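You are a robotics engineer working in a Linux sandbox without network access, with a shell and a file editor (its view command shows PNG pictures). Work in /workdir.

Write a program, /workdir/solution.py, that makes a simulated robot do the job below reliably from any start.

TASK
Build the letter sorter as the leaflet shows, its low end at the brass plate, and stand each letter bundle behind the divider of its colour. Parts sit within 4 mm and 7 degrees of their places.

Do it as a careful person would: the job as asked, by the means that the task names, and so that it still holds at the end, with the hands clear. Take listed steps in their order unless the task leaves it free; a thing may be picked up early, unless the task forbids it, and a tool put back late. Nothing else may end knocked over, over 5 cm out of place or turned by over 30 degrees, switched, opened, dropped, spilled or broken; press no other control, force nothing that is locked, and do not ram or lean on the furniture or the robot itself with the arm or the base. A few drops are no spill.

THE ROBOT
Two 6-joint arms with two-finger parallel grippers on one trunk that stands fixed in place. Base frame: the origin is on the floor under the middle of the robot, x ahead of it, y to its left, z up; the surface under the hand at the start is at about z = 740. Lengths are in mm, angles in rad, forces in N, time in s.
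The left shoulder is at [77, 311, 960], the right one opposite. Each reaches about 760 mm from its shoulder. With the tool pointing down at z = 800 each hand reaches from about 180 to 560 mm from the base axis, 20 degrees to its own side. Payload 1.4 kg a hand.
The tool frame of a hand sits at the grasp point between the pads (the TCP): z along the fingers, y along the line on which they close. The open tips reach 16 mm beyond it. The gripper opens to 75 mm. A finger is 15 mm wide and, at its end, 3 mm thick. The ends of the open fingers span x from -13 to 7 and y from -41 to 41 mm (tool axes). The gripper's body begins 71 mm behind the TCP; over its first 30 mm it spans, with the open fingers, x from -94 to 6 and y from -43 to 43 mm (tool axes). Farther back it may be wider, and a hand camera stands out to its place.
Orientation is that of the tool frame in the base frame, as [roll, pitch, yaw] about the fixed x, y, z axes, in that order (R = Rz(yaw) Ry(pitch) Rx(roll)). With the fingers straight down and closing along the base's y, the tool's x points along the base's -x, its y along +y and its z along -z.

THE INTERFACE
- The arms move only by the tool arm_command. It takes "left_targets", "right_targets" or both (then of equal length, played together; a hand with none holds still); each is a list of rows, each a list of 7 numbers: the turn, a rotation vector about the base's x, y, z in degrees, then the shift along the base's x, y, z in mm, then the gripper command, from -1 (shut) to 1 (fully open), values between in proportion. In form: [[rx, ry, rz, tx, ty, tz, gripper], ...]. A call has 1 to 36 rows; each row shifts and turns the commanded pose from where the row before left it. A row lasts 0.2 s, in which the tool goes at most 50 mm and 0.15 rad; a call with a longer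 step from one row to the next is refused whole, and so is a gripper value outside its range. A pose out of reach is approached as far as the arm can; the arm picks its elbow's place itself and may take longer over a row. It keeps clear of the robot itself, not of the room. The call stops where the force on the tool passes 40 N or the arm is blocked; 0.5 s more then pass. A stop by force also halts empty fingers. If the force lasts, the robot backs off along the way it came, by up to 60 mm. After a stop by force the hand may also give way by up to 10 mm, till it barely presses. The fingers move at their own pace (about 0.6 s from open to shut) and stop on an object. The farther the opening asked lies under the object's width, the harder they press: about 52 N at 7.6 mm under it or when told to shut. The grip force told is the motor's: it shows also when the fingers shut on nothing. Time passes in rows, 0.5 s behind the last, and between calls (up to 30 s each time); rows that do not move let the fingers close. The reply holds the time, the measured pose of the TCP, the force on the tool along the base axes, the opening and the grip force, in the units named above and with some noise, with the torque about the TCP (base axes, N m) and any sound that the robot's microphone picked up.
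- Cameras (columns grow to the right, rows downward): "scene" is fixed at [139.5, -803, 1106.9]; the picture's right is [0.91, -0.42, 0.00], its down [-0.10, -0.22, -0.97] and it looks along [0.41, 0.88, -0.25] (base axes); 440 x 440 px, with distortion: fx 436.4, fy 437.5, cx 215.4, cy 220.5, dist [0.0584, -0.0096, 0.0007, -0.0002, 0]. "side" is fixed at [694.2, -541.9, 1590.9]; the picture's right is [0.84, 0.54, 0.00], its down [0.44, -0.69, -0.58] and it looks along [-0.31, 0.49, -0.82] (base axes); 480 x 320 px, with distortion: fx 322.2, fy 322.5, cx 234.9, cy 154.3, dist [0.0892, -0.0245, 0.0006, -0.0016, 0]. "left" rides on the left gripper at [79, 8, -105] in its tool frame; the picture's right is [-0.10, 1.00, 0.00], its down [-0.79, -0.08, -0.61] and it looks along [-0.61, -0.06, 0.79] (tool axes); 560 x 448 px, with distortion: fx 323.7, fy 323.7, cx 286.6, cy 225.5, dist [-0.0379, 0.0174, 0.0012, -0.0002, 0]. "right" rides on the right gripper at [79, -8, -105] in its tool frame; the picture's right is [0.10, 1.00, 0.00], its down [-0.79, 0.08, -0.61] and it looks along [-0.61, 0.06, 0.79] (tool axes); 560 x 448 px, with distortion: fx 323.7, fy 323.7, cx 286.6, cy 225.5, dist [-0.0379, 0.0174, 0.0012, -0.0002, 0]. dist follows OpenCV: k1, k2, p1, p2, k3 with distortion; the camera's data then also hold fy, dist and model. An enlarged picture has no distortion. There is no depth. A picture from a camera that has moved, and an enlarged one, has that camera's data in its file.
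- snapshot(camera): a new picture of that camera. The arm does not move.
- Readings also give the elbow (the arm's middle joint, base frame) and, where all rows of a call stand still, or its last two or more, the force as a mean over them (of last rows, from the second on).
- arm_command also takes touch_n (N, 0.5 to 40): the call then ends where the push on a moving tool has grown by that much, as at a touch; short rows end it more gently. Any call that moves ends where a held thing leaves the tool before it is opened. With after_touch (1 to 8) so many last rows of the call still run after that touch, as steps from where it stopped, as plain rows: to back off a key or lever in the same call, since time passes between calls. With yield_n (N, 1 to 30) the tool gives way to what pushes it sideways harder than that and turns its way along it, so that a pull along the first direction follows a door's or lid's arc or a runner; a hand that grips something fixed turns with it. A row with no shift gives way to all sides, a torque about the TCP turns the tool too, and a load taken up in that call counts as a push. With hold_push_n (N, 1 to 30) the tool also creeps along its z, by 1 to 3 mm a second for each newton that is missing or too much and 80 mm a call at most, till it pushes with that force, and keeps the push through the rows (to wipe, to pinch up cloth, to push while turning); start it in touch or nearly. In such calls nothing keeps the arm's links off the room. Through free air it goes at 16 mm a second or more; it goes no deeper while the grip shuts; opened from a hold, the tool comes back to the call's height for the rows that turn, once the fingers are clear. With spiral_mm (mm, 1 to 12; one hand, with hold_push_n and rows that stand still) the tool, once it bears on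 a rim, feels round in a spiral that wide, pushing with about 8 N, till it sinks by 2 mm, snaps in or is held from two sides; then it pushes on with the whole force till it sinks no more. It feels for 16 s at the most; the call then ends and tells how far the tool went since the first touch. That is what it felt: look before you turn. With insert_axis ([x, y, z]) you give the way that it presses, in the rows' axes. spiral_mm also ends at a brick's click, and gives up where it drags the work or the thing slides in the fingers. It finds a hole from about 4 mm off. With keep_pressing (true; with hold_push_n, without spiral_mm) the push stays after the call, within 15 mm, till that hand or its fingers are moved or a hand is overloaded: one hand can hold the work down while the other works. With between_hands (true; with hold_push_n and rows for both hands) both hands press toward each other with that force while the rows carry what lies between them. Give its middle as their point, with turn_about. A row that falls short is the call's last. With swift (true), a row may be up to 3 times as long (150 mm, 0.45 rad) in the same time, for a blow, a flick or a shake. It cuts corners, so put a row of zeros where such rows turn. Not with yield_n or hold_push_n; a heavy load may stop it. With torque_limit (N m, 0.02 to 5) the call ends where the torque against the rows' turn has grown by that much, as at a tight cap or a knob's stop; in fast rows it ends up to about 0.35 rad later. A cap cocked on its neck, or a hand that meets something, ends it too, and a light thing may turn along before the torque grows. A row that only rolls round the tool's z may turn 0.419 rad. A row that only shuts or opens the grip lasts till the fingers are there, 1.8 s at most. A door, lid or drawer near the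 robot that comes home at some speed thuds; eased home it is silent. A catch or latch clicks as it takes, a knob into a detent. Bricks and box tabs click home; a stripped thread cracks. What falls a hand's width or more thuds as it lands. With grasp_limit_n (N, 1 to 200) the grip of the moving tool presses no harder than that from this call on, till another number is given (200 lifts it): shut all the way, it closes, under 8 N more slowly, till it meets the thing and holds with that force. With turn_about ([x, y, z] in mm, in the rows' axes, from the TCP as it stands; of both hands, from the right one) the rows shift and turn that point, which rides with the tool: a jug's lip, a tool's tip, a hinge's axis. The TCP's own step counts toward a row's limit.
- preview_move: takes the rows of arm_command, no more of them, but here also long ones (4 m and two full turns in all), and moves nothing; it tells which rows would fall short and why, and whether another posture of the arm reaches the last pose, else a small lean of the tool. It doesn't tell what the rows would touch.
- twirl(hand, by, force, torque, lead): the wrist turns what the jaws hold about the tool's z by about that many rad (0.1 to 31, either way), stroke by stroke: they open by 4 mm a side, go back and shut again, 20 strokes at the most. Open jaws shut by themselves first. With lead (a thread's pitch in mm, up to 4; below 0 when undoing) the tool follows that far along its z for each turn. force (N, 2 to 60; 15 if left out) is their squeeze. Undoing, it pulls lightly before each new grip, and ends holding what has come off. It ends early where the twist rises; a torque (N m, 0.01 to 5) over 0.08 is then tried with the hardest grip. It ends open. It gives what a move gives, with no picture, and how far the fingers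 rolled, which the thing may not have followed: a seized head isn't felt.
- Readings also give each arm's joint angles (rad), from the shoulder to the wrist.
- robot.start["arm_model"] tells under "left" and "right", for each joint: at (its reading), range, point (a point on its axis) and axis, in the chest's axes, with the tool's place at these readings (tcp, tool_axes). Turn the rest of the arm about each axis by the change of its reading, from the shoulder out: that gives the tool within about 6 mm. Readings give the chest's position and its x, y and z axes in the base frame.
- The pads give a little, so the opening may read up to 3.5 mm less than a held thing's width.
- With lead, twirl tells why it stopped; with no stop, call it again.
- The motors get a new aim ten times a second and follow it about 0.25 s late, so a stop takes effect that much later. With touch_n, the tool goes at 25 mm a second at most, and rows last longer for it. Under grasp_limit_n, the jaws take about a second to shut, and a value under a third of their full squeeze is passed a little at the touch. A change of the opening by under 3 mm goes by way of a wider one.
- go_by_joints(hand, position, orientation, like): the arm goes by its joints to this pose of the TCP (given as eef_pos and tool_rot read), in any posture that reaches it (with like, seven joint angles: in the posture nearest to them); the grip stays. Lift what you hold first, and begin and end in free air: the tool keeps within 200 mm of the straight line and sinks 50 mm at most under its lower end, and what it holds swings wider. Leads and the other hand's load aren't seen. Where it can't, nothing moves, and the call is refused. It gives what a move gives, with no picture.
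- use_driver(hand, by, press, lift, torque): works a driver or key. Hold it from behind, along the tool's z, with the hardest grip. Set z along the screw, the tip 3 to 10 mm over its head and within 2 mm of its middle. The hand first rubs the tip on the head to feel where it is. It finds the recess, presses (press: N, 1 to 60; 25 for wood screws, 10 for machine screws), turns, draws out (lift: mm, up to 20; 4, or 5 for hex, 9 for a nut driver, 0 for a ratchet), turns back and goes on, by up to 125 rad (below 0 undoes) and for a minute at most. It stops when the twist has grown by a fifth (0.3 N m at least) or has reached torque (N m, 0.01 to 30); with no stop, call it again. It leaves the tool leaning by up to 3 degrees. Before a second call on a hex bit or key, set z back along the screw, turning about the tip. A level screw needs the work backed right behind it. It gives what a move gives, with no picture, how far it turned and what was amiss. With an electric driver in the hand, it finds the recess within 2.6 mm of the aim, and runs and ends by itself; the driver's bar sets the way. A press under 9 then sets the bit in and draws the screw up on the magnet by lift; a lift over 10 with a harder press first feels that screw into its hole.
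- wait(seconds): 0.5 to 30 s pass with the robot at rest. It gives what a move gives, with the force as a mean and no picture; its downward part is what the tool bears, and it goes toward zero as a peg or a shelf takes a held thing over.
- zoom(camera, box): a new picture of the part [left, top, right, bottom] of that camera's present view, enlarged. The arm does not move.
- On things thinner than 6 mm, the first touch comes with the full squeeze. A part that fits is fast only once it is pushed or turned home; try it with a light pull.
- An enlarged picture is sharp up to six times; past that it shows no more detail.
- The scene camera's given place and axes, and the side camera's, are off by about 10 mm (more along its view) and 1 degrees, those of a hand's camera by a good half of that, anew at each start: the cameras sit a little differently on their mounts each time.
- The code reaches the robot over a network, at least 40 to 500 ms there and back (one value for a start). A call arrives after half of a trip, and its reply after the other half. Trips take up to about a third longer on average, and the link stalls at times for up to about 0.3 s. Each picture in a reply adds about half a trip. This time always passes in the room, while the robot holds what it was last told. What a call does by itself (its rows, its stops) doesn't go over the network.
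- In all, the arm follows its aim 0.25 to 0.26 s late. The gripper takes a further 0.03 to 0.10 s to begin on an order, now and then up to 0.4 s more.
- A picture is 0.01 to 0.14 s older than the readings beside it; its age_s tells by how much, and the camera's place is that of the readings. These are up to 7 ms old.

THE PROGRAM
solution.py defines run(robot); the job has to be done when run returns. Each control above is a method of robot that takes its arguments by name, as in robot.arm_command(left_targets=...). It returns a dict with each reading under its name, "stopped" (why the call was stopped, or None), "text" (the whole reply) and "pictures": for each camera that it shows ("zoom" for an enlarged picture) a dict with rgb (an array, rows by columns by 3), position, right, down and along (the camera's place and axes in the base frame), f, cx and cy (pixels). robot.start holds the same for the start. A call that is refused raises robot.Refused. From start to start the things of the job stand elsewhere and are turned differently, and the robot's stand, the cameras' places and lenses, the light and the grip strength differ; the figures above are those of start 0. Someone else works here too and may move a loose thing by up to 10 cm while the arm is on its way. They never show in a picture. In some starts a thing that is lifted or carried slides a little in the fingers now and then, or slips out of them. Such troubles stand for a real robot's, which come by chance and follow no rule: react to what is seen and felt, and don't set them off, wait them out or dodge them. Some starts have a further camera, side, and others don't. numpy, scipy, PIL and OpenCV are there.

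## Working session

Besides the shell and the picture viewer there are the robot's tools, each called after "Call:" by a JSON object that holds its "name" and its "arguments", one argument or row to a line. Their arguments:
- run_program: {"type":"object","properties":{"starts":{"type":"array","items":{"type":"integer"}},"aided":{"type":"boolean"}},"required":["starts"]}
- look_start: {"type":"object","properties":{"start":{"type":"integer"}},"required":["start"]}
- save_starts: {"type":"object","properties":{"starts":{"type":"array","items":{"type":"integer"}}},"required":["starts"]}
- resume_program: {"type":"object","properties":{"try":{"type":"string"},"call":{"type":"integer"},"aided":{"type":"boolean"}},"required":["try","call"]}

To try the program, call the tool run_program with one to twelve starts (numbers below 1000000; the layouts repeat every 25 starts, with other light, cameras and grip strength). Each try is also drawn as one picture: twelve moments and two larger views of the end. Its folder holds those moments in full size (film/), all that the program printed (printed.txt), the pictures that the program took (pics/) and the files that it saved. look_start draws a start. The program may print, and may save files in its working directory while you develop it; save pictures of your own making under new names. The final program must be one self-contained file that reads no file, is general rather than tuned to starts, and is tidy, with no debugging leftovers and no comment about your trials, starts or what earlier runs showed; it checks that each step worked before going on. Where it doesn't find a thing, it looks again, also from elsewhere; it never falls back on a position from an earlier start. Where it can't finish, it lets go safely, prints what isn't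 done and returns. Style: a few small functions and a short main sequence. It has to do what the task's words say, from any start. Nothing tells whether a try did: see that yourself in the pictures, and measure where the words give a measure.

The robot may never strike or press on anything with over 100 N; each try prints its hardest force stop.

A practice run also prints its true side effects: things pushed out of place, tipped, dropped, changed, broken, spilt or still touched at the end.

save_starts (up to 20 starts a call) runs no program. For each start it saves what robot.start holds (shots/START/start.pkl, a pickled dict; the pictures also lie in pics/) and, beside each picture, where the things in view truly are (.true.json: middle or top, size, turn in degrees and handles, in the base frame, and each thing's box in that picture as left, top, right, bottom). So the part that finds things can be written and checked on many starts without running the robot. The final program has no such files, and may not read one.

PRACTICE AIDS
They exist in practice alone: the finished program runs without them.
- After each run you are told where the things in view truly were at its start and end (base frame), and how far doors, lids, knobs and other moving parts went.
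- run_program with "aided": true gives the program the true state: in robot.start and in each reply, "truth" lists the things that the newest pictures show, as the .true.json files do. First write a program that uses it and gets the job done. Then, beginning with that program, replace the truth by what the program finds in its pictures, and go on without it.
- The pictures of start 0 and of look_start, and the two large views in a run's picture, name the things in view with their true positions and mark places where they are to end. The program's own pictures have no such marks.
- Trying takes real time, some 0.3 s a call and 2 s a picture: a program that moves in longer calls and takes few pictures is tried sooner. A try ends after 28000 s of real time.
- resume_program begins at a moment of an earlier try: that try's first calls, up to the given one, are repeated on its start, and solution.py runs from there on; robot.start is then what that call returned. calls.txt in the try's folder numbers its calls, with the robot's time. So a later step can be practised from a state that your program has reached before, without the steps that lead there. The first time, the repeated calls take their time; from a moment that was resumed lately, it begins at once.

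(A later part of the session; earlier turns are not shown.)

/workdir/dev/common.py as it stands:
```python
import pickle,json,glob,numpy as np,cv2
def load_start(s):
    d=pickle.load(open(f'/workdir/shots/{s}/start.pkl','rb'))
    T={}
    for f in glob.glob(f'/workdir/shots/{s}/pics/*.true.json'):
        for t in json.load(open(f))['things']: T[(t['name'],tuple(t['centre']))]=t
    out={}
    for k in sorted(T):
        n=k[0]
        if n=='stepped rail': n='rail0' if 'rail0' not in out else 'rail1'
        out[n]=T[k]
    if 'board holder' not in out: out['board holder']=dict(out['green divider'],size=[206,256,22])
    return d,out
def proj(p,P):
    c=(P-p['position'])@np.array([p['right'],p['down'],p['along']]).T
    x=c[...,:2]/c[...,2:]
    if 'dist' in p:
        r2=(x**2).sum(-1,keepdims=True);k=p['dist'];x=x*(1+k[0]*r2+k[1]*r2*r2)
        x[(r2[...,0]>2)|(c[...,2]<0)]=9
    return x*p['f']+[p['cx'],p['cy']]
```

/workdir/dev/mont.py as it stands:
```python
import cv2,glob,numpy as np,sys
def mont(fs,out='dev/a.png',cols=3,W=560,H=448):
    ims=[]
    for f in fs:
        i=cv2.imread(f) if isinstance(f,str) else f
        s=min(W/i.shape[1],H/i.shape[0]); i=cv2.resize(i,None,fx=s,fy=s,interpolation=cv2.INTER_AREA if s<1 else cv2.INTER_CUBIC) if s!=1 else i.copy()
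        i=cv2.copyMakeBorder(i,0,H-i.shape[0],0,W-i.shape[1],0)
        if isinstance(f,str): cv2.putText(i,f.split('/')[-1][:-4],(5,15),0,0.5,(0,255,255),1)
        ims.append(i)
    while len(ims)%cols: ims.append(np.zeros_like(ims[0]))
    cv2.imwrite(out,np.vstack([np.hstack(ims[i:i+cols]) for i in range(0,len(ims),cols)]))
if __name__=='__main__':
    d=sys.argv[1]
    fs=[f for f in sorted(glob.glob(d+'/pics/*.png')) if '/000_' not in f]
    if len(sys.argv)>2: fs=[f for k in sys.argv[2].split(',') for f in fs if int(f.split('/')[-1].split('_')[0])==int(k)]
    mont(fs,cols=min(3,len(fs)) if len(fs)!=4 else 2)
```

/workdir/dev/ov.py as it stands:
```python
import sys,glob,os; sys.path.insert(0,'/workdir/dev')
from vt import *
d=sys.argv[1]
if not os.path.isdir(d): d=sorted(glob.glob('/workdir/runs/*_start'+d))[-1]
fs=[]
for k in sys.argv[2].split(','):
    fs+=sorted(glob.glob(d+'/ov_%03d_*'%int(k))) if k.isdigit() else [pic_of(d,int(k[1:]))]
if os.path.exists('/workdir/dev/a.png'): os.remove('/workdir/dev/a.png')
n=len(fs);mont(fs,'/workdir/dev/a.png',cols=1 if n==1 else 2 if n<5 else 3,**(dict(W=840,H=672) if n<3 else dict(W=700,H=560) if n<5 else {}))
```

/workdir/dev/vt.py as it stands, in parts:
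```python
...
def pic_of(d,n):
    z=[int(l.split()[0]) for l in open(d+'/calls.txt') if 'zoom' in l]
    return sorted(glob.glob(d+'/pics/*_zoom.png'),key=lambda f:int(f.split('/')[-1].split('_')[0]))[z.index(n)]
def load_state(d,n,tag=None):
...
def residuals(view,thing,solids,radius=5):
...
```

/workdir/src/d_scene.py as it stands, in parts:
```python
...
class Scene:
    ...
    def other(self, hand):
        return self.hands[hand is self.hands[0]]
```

```bash
cd /workdir; for s in 0 1; do echo == $s; grep -v -e follow -e 'r plinth' -e grip -e let_go runs/012_start$s/log.txt | grep -e watch -e build -e '!!' -e 'take' -e search -e slide | cut -c1-150 | tail -38; done
```

```text
== 0
114  276   take left black divider x 0 lean 10
120  292   take width 3.0 off [0.2 0.2 -0.2 -0.8 0.1 -0.3]
124  303    watch 0.87/200 0.94 off [0.2 -0.4 0 -9.2 -15.9 53] hold [0 -0.6 -0.3 -3.9 -0.1 -2.5] err [0.4 -0.7 -0] yaw -0.0 tilt 1
127  308    watch 0.90/210 0.94 off [0.5 1.5 -0.2 -1.6 1.1 60.4] hold [0 1.1 -0.3 -6 -0.2 -4.8] err [1.3 -1.9 -0.6] yaw -0.2 tilt 1
130  311    watch 0.87/213 0.92 off [0.2 0.6 -0.3 -1.3 0.9 45.1] hold [0 1.2 -0.3 -6.2 -0.2 -5.2] err [1.1 -0.8 0.1] yaw -0.3 tilt 0
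133  315    watch 0.85/213 0.93 off [-0.1 -0.2 0.1 0.9 -0.7 45] hold [0 1.3 -0.2 -6.1 -0.2 -5.1] err [0.8 -0.8 0] yaw 0.1 tilt 1
136  321    watch 0.83/193 0.92 off [-0.4 -0.1 0.4 -0.2 -1.1 1.7] hold [0 1.1 -0.4 -3.8 -0.3 -3.9] err [0.7 -1.2 -0.3] yaw 0.4 tilt 1
139  329  build blue divider
141  332   take left blue divider x 22 lean 10
147  352   take width 3.3 off [-0.1 0.5 0.2 -0.3 0.8 0.5]
152  364    watch 0.88/215 0.72 off [-4.3 -0.4 0 10.2 -15.2 130.4] hold [0 -3.7 0.3 5.1 -0.2 -9.5] err [2.5 -2 -0.8] yaw 0.1 tilt 5
155  370    watch 0.84/208 0.89 off [-0.3 0.3 -0.8 -0.8 0.9 64] hold [-0.1 -6.1 -0.1 8.7 -0.2 -10.6] err [1.1 -0.8 -1] yaw 0.2 tilt 0
158  374    watch 0.88/221 0.92 off [0 0.1 -0.5 -1.1 1.9 43.3] hold [-0.1 -6.1 -0.1 8.8 -0.2 -10.6] err [0.6 -1 -1.7] yaw -0.5 tilt 0
161  378    watch 0.90/220 0.93 off [0.1 0 -0.2 0 0.7 46.7] hold [-0.1 -6 -0.2 8.7 -0.2 -10.5] err [0.8 -1.1 -1.3] yaw -0.2 tilt 0
164  384    watch 0.93/176 0.90 off [-0.1 0 -0.1 -0.2 -0.8 0.3] hold [-0.1 -6.2 -0.3 9.5 -0.2 -10.4] err [0.8 -1.5 -1.7] yaw -0.1 tilt 0
167  392  build red divider
169  395   take left red divider x 0 lean 20
175  414   take width 3.0 off [-0.2 0.1 0.2 0 -0.6 0.7]
180  427    watch 0.90/194 0.90 off [-5.9 5.6 -1.4 -5.1 -16.7 157.2] hold [0 -0.1 -0.1 -2.1 -0.2 -0.8] err [1.4 -1.3 -0.3] yaw 0.3 tilt 8
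183  433    watch 0.82/205 0.86 off [0.3 0 0 -0.5 -0.4 65.5] hold [-0.1 -0.1 -0.3 -1.8 -0.2 -0.3] err [0.5 -0.8 -1.5] yaw 0.0 tilt 0
186  437    watch 0.84/211 0.85 off [0.2 -0.2 0 0.5 0.7 43.3] hold [-0.1 -0.1 -0.3 -1.8 -0.2 -0.5] err [1.2 -0.7 -1.7] yaw -0.0 tilt 0
189  443    watch 0.86/163 0.87 off [-0.2 0.1 -0.1 -0.1 -0.1 0.7] hold [-0.1 0 -0.3 -2 -0.2 -0.7] err [0.8 -1.2 -1.3] yaw -0.1 tilt 0
192  452  build green divider
194  455   take left green divider x 0 lean 30
202  473   take width 2.8 off [0 0.3 -0.4 0.6 -0.8 -2]
206  481    watch 0.89/199 0.92 off [7.4 -7.1 -3.3 -3.3 6.8 183] hold [0.2 -0.5 -0.1 3.6 0.2 -3.7] err [1 -0.4 -0.7] yaw 0.3 tilt 10
209  488    watch 0.81/257 0.91 off [0.2 -0.4 0.3 -2.5 2.8 64.7] hold [0.2 -0.4 -0.2 2.8 0.5 -3.2] err [0.1 0.1 -0.3] yaw -0.7 tilt 0
212  492    watch 0.80/255 0.90 off [0 -0.1 0 0.5 1.9 65] hold [0.2 -0.5 -0.2 2.7 0.5 -3.1] err [-0.1 0.3 -1] yaw -0.0 tilt 1
215  496    watch 0.85/227 0.92 off [0 0.3 -0.2 -0.4 -0.7 45.3] hold [0.2 -0.5 -0.2 2.8 0.5 -3.2] err [0 0 -0.7] yaw -0.2 tilt 1
218  502    watch 0.84/187 0.90 off [-0.4 0 0.2 0.1 -0.5 0.6] hold [0 -0.5 -0.3 2.6 0.2 -3] err [0.9 0.2 -1.4] yaw 0.2 tilt 0
221  511  build yellow divider
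221  511   slide board holder [0 0 0 63.9 -20.3 0]
222  516    take left yellow divider x 0 lean 0
226  525     search board holder False [455.3 231.3] -87 err [-0.7 10.3] 1.7
226  525     !! sight the board holder is not where it was
226  525     !! take the board holder is not where it was
226  525    !! slide the board holder is not where it was
226  525   !! build the board holder is not where it was
== 1
159  262    watch 0.93/195 0.94 off [6.9 -3.3 0.4 -1.6 2.1 68.7] hold [-0.2 0.5 0.4 -3 0.1 -7.7] err [-1.2 2.4 -0.7] yaw 0.2 tilt 8
162  264    watch 0.88/197 0.91 off [4.1 -2.4 0 -2.1 -0.3 49.7] hold [-0.3 0.4 0.4 -3.2 0 -7.6] err [-1.9 2.2 -0.5] yaw 0.9 tilt 5
165  267    watch 0.86/195 0.92 off [3.8 -1.9 -0.1 -0.6 -0.5 47.4] hold [-0.3 0.4 0.4 -3.1 0 -7.4] err [-1.2 3 -0.8] yaw 0.8 tilt 5
168  271    watch 0.84/171 0.90 off [0.9 -0.5 -0.4 1.4 1.8 1.9] hold [-0.1 0.7 0.1 -2.9 0.1 -3.6] err [-1.4 2.2 -0.1] yaw 0.6 tilt 1
171  278  build blue divider
173  280   take left blue divider x -22 lean 0
181  299   take width 3.0 off [-0.3 0 0.2 -0.6 0 0.5]
185  306    watch 0.93/214 0.88 off [13.9 -5.6 0.3 15 -14.6 145] hold [0.3 3.1 0.3 -3.7 0.1 -7.1] err [-2 1.7 -1.5] yaw 0.7 tilt 15
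188  310    watch 0.85/244 0.89 off [7.3 -3.7 0 -1.8 1.5 68.9] hold [0.4 3 0.3 -3.8 0.3 -6.8] err [-1.7 1.8 -1.6] yaw 0.7 tilt 8
191  313    watch 0.88/246 0.87 off [3.7 -2.4 -0.4 -0.5 -1.1 49] hold [0.4 3 0.4 -3.6 0.3 -6.8] err [-1.2 1.9 -1.1] yaw 0.6 tilt 5
194  316    watch 0.88/246 0.88 off [3.9 -2.3 -0.1 -0.2 1.5 48.3] hold [0.4 2.9 0.4 -3.6 0.3 -6.8] err [-1.6 2.2 -0.9] yaw 0.8 tilt 5
197  318    watch 0.88/244 0.87 off [4 -2.3 -0.1 -0.8 0.5 46.7] hold [0.4 2.9 0.4 -3.6 0.3 -6.9] err [-1.4 2.2 -1.5] yaw 0.8 tilt 5
200  323    watch 0.86/225 0.85 off [0.6 0.5 0 -1 1.1 0.9] hold [0.5 3.2 0.4 -3.9 0.5 -6.6] err [-0.9 1.3 -1.1] yaw -0.0 tilt 0
203  329  build red divider
205  332   take left red divider x 0 lean 0
213  346   take width 3.3 off [0 0 0.2 0 0.6 1.2]
217  354    watch 0.91/204 0.92 off [11.9 -8.1 0.4 23.9 -14.9 163.5] hold [0.2 1.1 0.2 4.1 0 -1.6] err [-1.9 2.5 -0.9] yaw 0.6 tilt 15
220  358    watch 0.83/233 0.85 off [1.5 -1.3 -0.5 -1.9 1.3 62.3] hold [0.5 0.8 0.2 3.1 0.3 -1.7] err [-1.1 1.4 -1.7] yaw 0.5 tilt 2
223  361    watch 0.82/237 0.82 off [0.8 -0.2 -0.1 -2 1.1 45.4] hold [0.7 1.1 0.1 2.7 0.8 -1.5] err [-1.2 1.5 -1.6] yaw -0.1 tilt 1
226  363    watch 0.79/235 0.81 off [0.5 0 -0.1 -0.6 0.2 46.6] hold [0.7 1.1 0.2 2.6 0.8 -1.6] err [-1.8 1.6 -1.4] yaw -0.1 tilt 0
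229  368    watch 0.76/220 0.84 off [0.3 0.3 -0.3 -0.5 0.8 0.7] hold [0.9 0.9 0 1.7 1.1 -0.9] err [-1.3 1.4 -1.3] yaw -0.3 tilt 0
232  374  build green divider
234  377   take left green divider x 0 lean 0
242  391   take width 3.0 off [0 -0.1 0 -2 1.2 -1.3]
246  399    watch 0.90/204 0.89 off [6.1 -6.4 0.1 29.6 -10.5 183.8] hold [0.2 1 0.2 0.8 0 -3.2] err [-1.7 2.2 -1.8] yaw -0.3 tilt 9
249  404    watch 0.84/230 0.87 off [-0.6 0.1 0.1 -4.2 -1.5 63.4] hold [0.5 1 0.5 -1.3 0.6 -3.3] err [-2.2 1.8 -1.6] yaw 0.1 tilt 1
252  406    watch 0.82/232 0.87 off [-0.3 -0.4 0.1 -0.1 1.1 65.5] hold [0.5 0.9 0.5 -1.1 0.6 -3.3] err [-2.3 2.7 -1.5] yaw 0.1 tilt 0
255  409    watch 0.82/235 0.87 off [0.4 0.1 -0.3 -0.2 -0.8 44.9] hold [0.6 1.2 0.4 -2.3 0.9 -3] err [-2.3 2.3 -2.1] yaw -0.3 tilt 0
258  414    watch 0.79/207 0.85 off [0.4 0.6 -0.3 -1.3 1.2 0.6] hold [0.9 0.8 0.1 -3.6 1.2 -2.5] err [-1.7 2.4 -1.4] yaw -0.3 tilt 1
261  420  build yellow divider
261  420   slide board holder [0 0 0 36.3 -3 -0]
262  424    take left yellow divider x 0 lean 0
270  438    take width 3.2 off [-0.3 -0.1 0.2 0.5 1 1.5]
277  450    search board holder False [486.5 317.5] -100 err [12.5 28.5] 5.3
277  450    !! sight the board holder is not where it was
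277  450    !! slide the board holder is not where it was
277  450   !! build the board holder is not where it was
277  450  Traceback (most recent call last): File "solution.py", line 1145, in run try: _run(Spy(robot)) ~~~~^^^^^^^^^^^^ File "solution.py", line 103
```

```bash
cd /workdir; python3 dev/ov.py runs/012_start0 226,196,198 ; cp dev/a.png dev/b.png; python3 dev/ov.py runs/012_start4 75,77,20; grep -E 'sight l' runs/012_start0/log.txt | tail -12 | cut -c1-120; head -12 runs/012_start3/log.txt | cut -c1-150;  sed -n '/^ 87/,$p' runs/012_start3/log.txt | grep -v sight | head -24 | cut -c1-150
```

```text
 92  235    sight l board holder share 0.83 e [-0.7 0.4 0.5 -1.7 15.6 -0.6] err [-0.7 10.3] 1.7
 94  239    sight l board holder share 0.85 e [-0.8 0.1 0.4 -1.5 15.8 -0.4] err [-0.7 10.3] 1.7
116  283    sight l board holder share 0.71 e [-0.4 0.1 0.2 -3.8 9.1 -2.6] err [-0.7 10.3] 1.7
118  286    sight l board holder share 0.67 e [-0.4 -0.1 0.3 -4.2 10.3 -2.9] err [-0.7 10.3] 1.7
143  341    sight l board holder share 0.71 e [-0.1 0.7 0.4 -2.6 5.3 -1.6] err [-0.7 10.3] 1.7
145  346    sight l board holder share 0.68 e [-0.4 0.6 0.4 -2.7 7.8 -1] err [-0.7 10.3] 1.7
171  404    sight l board holder share 0.75 e [-0.8 0.8 0.2 -5.1 12.7 -2.8] err [-0.7 10.3] 1.7
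173  408    sight l board holder share 0.63 e [-0.6 0.9 0.2 -3.2 13 -2.5] err [-0.7 10.3] 1.7
196  460    sight l board holder share 0.74 e [-1.9 -1 1 -1.8 10.9 -3.4] err [-0.7 10.3] 1.7
198  465    sight l board holder share 0.70 e [-1.4 -0.8 1.1 -0.1 9.5 -1.8] err [-0.7 10.3] 1.7
200  468    sight l board holder share 0.72 e [-1.4 -0.8 0.8 -0.3 7.2 -1.9] err [-0.7 10.3] 1.7
224  520     sight l board holder share 0.68 e [-1.3 0.5 0.2 -1.6 5.4 -3.7] err [-0.7 10.3] 1.7
  1    4  follow l 15 -> [265.7 174.5 1041.6] lag [-0.1 -0.1 0.2 2.2 -0.5 1.4] F [0 0 0]
  2    4  calibrate left True [-0.4 -0.2 0.2 -3.3 1.8 -3.1]
  3    8  follow r 13 -> [266.1 -170.5 1044.1] lag [-0.1 -0.2 -0.2 0.8 -1.8 -0.7] F [2 1 0]
  4    8  calibrate right True [-0.2 0.1 -0.2 -3.2 -7.1 1.9]
  5   10  follow l 3 -> [269.8 178.4 1038.8] lag [-0.1 -0.1 -0.2 -0.8 -0.8 -0] F [1 -1 0]
  6   10  search board holder True [503.3 289.6] -68 err [4.3 -3.4] -1.0
  7   20  follow l 3 -> [269.8 177.5 1039.5] lag [0.3 0.4 -0.1 -0.8 0.1 -0.7] F [0 1 -1]
  8   20  search plinth True [468.2 -8.5] 1 err [0.2 -3.5] 179.3
  8   20  table_front 289.8238511845098
  9   20  sight r plinth share 0.78 e [-1.3 1.7 -2.1 -4.1 -4.6 -2.3] err [0.2 -3.5] 179.3
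 10   26  follow r 3 -> [269.2 -170.7 1049.1] lag [0.3 -0.1 0.2 0 1.9 0.5] F [-1 0 0]
 11   26  search letter holder True [500.6 -265.6] -84 err [-7.4 -3.6] -1.6
 88  182    watch 0.96/194 0.86 off [0.7 -3.7 0.1 1.3 0.6 7.6] hold [0.2 -2.3 -0.2 1.3 0 1.8] err [-0.6 -0.9 0.5] yaw 0.1 tilt 4
 88  182    !! put the first rail has not gone in
 88  182   put first rail
 89  187    follow l 10 -> [374.3 52.5 920.3] lag [0.5 0.5 0 2.1 -1.9 0.3] F [-1 1 -1]
 91  187    watch 0.94/210 0.92 off [0.3 2.7 0 -2.3 -2.5 123.6] hold [0.1 0.7 -0.1 -0.8 0 -2.5] err [-2.7 -0.8 0.6] yaw -0.0 tilt 3
 92  191    follow l 5 -> [378.4 50.6 837.9] lag [-0.7 -0.5 -0.2 -1.5 0.6 1] F [-1 0 -0]
 94  191    watch 0.97/248 0.89 off [-0.6 0.8 0 1 -0.6 43.2] hold [0.2 0.8 -0.1 -0.7 0.1 -2.1] err [-2.3 0.2 0.2] yaw 0.0 tilt 1
 95  193    follow l 2 -> [376.1 50.9 817.7] lag [-0.6 -0.3 -0.3 -1.5 0.6 -1.6] F [1 0 -0]
 97  193    watch 0.97/248 0.89 off [-0.9 -0.3 -0.3 1.3 -1.4 24] hold [-0.7 0.3 -0.5 0 -1.2 -2.1] err [-0.8 0.8 -0] yaw -0.3 tilt 1
 98  196    follow l 2 -> [375.9 50 814.6] lag [-0.2 -0.4 0.1 -1.2 2.1 -0.3] F [0 0 1]
100  196    watch 0.97/248 0.88 off [0.7 -0.4 0 0.9 0.8 22.1] hold [-0.1 0.4 -0.2 -0.3 -0.4 -1.7] err [-1.6 0.3 0.1] yaw -0.0 tilt 2
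101  199    follow l 2 -> [375.1 50.5 793.5] lag [0.5 -0.4 0.3 -0.5 2.8 -3.9] F [0 2 9]
103  199    watch 0.96/190 0.86 off [0.6 -0.1 0 0.4 0.4 2] hold [0 0.9 -0.2 -0.7 -0.2 -2] err [-0.3 -0.8 0] yaw 0.0 tilt 1
103  199    let_go
104  202     follow l 1 -> [377.9 50.5 796.1] lag [-0.1 -0.4 0.1 -1.5 0.5 -1.1] F [0 4 4]
105  204     grip l 20 -> 20.3
106  207     follow l 4 -> [377.8 49.6 854] lag [0 -0.4 0.1 -1.4 1.4 1] F [-1 0 -1]
106  207  build second rail
107  210   follow r 8 -> [204.4 -249.5 995.4] lag [0 -0.2 0.1 0.6 4.3 1.2] F [0 0 -0]
108  210   take left second rail x 60 lean 40
109  217    follow l 27 -> [595.7 260.1 889] lag [-0.3 -0.2 -0.7 -1.9 1.2 -0.3] F [-2 0 0]
111  219    follow l 2 -> [593 259.9 874.6] lag [0.2 -0.1 0.3 0.1 1.7 -0.8] F [0 0 0]
113  221    follow l 2 -> [591.1 262.7 871.8] lag [0.2 0 0.5 1.2 1.1 1.2] F [1 0 -0]
115  224    follow l 3 -> [592.8 261.1 827.9] lag [0.2 0.4 0.9 0.3 2.3 -1.2] F [0 1 -0]
```

View /workdir/dev/b.png

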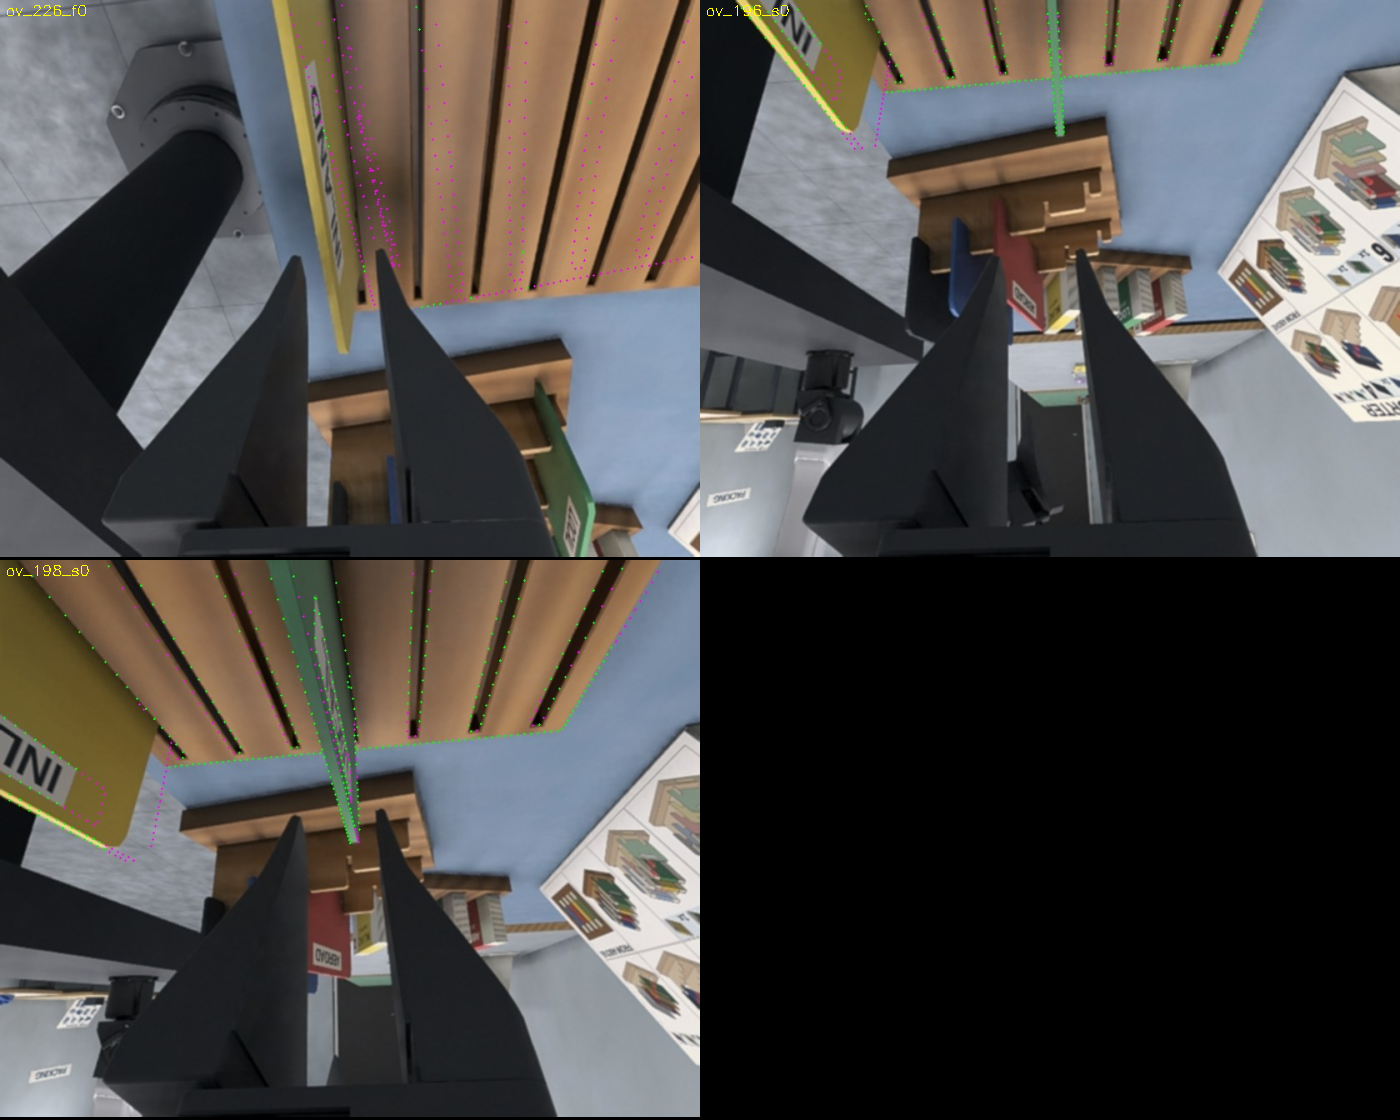

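View /workdir/dev/a.png

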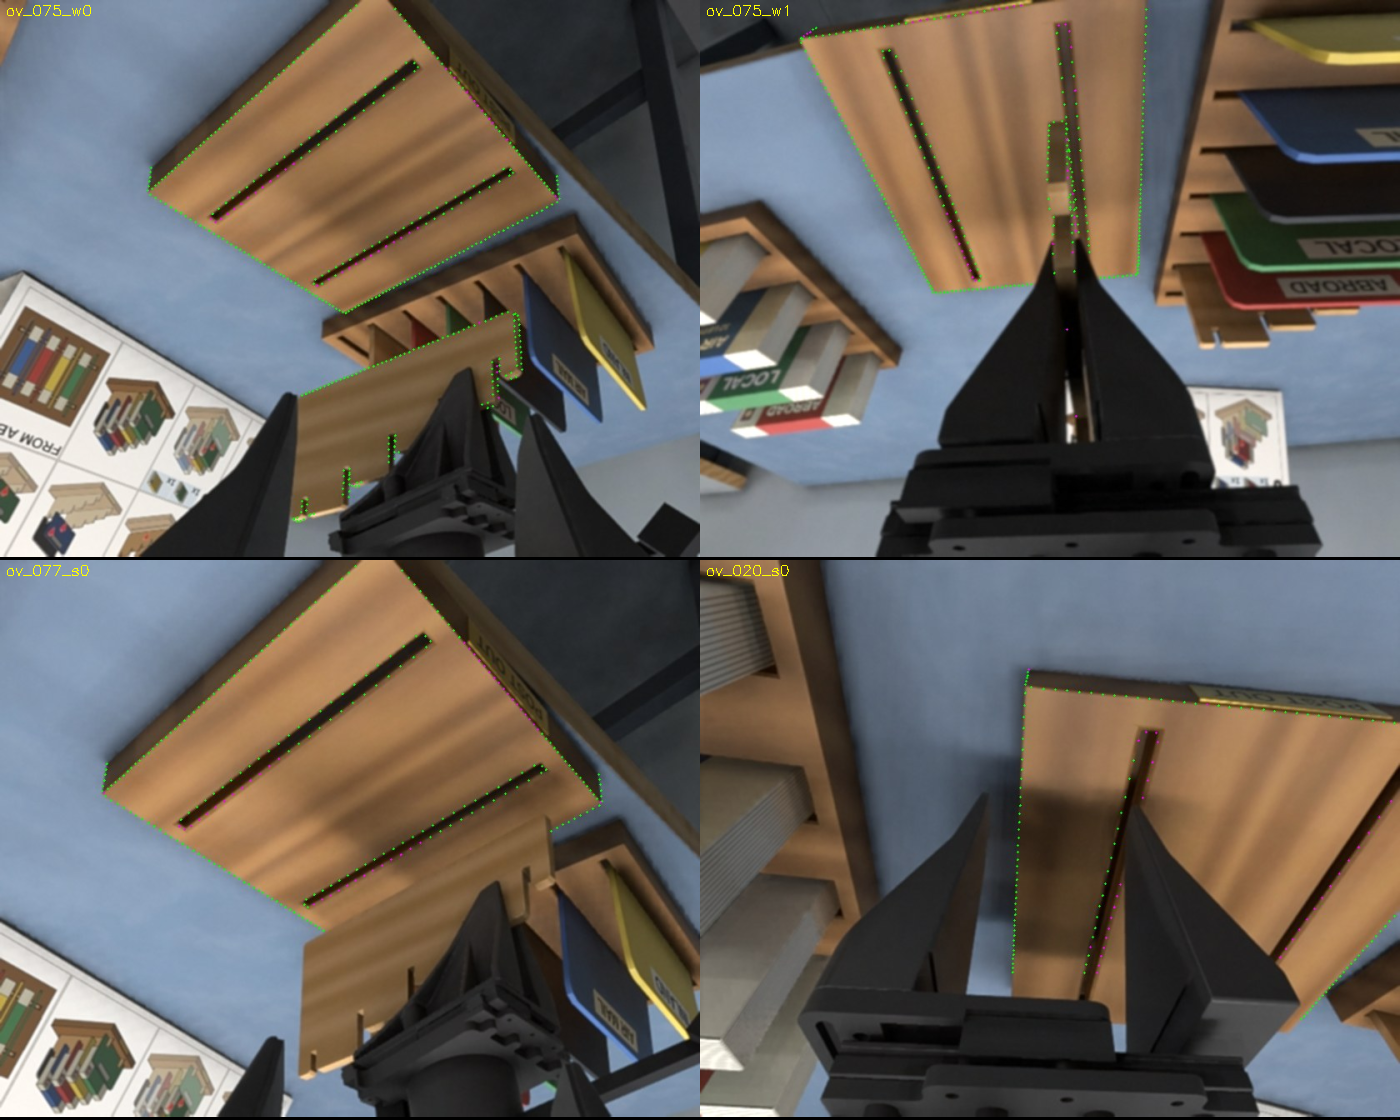

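```bash
cd /workdir; cat > dev/r3.py <<'E'
from vt import *
from collections import defaultdict
name=sys.argv[1];acc=defaultdict(list)
for spec in sys.argv[2:]:
    d,ns=spec.split(':')
    for n in map(int,ns.split(',')):
        sc,vs,S,by=load_state(d,n);th=by[name]
        for v in vs:
            for p,dr,k,px,st,g in residuals(v,th,sc.things+[sc.other(v.hand)],6):
                if st>.4 and k>3: acc[tuple(p)+tuple(abs(dr))].append((px,*g))
for k,v in sorted(acc.items()):
    v=np.array(v);g=v[:,1:];ax=np.abs(g).mean(0).argmax()
    print(np.array(k[:3]),'xyz'[np.argmax(k[3:])],'d'+'xyz'[ax],(v[:,0]/g[:,ax]).round(1))
E
python3 dev/r3.py 'board holder' runs/012_start0:116,118,143,145,171,173,196,198,200 runs/012_start1:207,209,236,238
python3 - <<'E'
import sys;sys.path.insert(0,'/workdir/dev')
from vt import *
i=cv2.imread(pic_of('runs/012_start0',226))
cv2.imwrite('/workdir/dev/a.png',cv2.resize(i[120:270,240:560],None,fx=4,fy=4,interpolation=cv2.INTER_CUBIC))
E
```

```text
[-103.    0.   22.] y dx [ 0.2 -0.1  0.1  0.2  0.  -0.   0.2]
[-95.   0.  22.] y dx [-1.1 -0.6 -0.5 -0.8 -0.7 -1.4 -0. ]
[   0. -128.   22.] x dy [2.1 1. ]
[   0.  -114.    20.5] x dy [0.6]
[   0.  -106.8   20.5] x dy [-0.6 -0.3 -0.7 -1.4 -0.2  0.1  0.   0.2  0.2 -0.4  0.2 -0.7 -0.1]
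[  0.  -77.2  20.5] x dy [-0.1 -0.5  0.8]
[  0.  -70.   20.5] x dy [-0.7 -0.5 -0.7 -0.3 -0.5 -0.2 -0.2 -0.8 -0.2 -1.7 -0.7]
[  0.  -40.4  20.5] x dy [0.3 0.5 2.4 0.7 0.8 4.  3.4 0.5]
[  0.  -33.2  20.5] x dy [-0.9 -0.6 -0.4 -0.2 -0.7 -0.5 -1.3 -0.3 -0.4  0. ]
[ 0.  -3.6 20.5] x dy [0.5 0.4 0.8 0.6 1. ]
[ 0.   3.6 20.5] x dy [ 0.   0.1  0.2  0.3 -0.   0.4]
[ 0.  33.2 20.5] x dy [0.8 0.9 0.8 0.6 0.7 0.7 0.9]
[ 0.  40.4 20.5] x dy [-0.4 -0.2 -0.2 -0.9  0.8 -0.1]
[ 0.  70.  20.5] x dy [0.1 0.2 0.1 0.1 0.1 0.4 0.2 0.  0.4]
[ 0.  77.2 20.5] x dy [0.7 0.7 0.5 0.6 1.3 1.3]
[  0.  106.8  20.5] x dy [0.9 1.1 2.6 0.7 1.  0.7 0.7 0.  0.2 0.1 1.7]
[  0.  114.   20.5] x dy [1.  1.3 0.9]
[  0. 128.  22.] x dy [-0.6 -0.1 -0.6 -0.5 -0.7 -0.7 -0.7 -0.7 -0.1 -0.2 -0.3 -0.2]
[95.  0. 22.] y dx [0.8 0.3 0.3 0.5 1.1 1.3]
[103.   0.  22.] y dx [-0.1 -0.  -0.1 -0.7 -0.2 -0.1  0. ]
```

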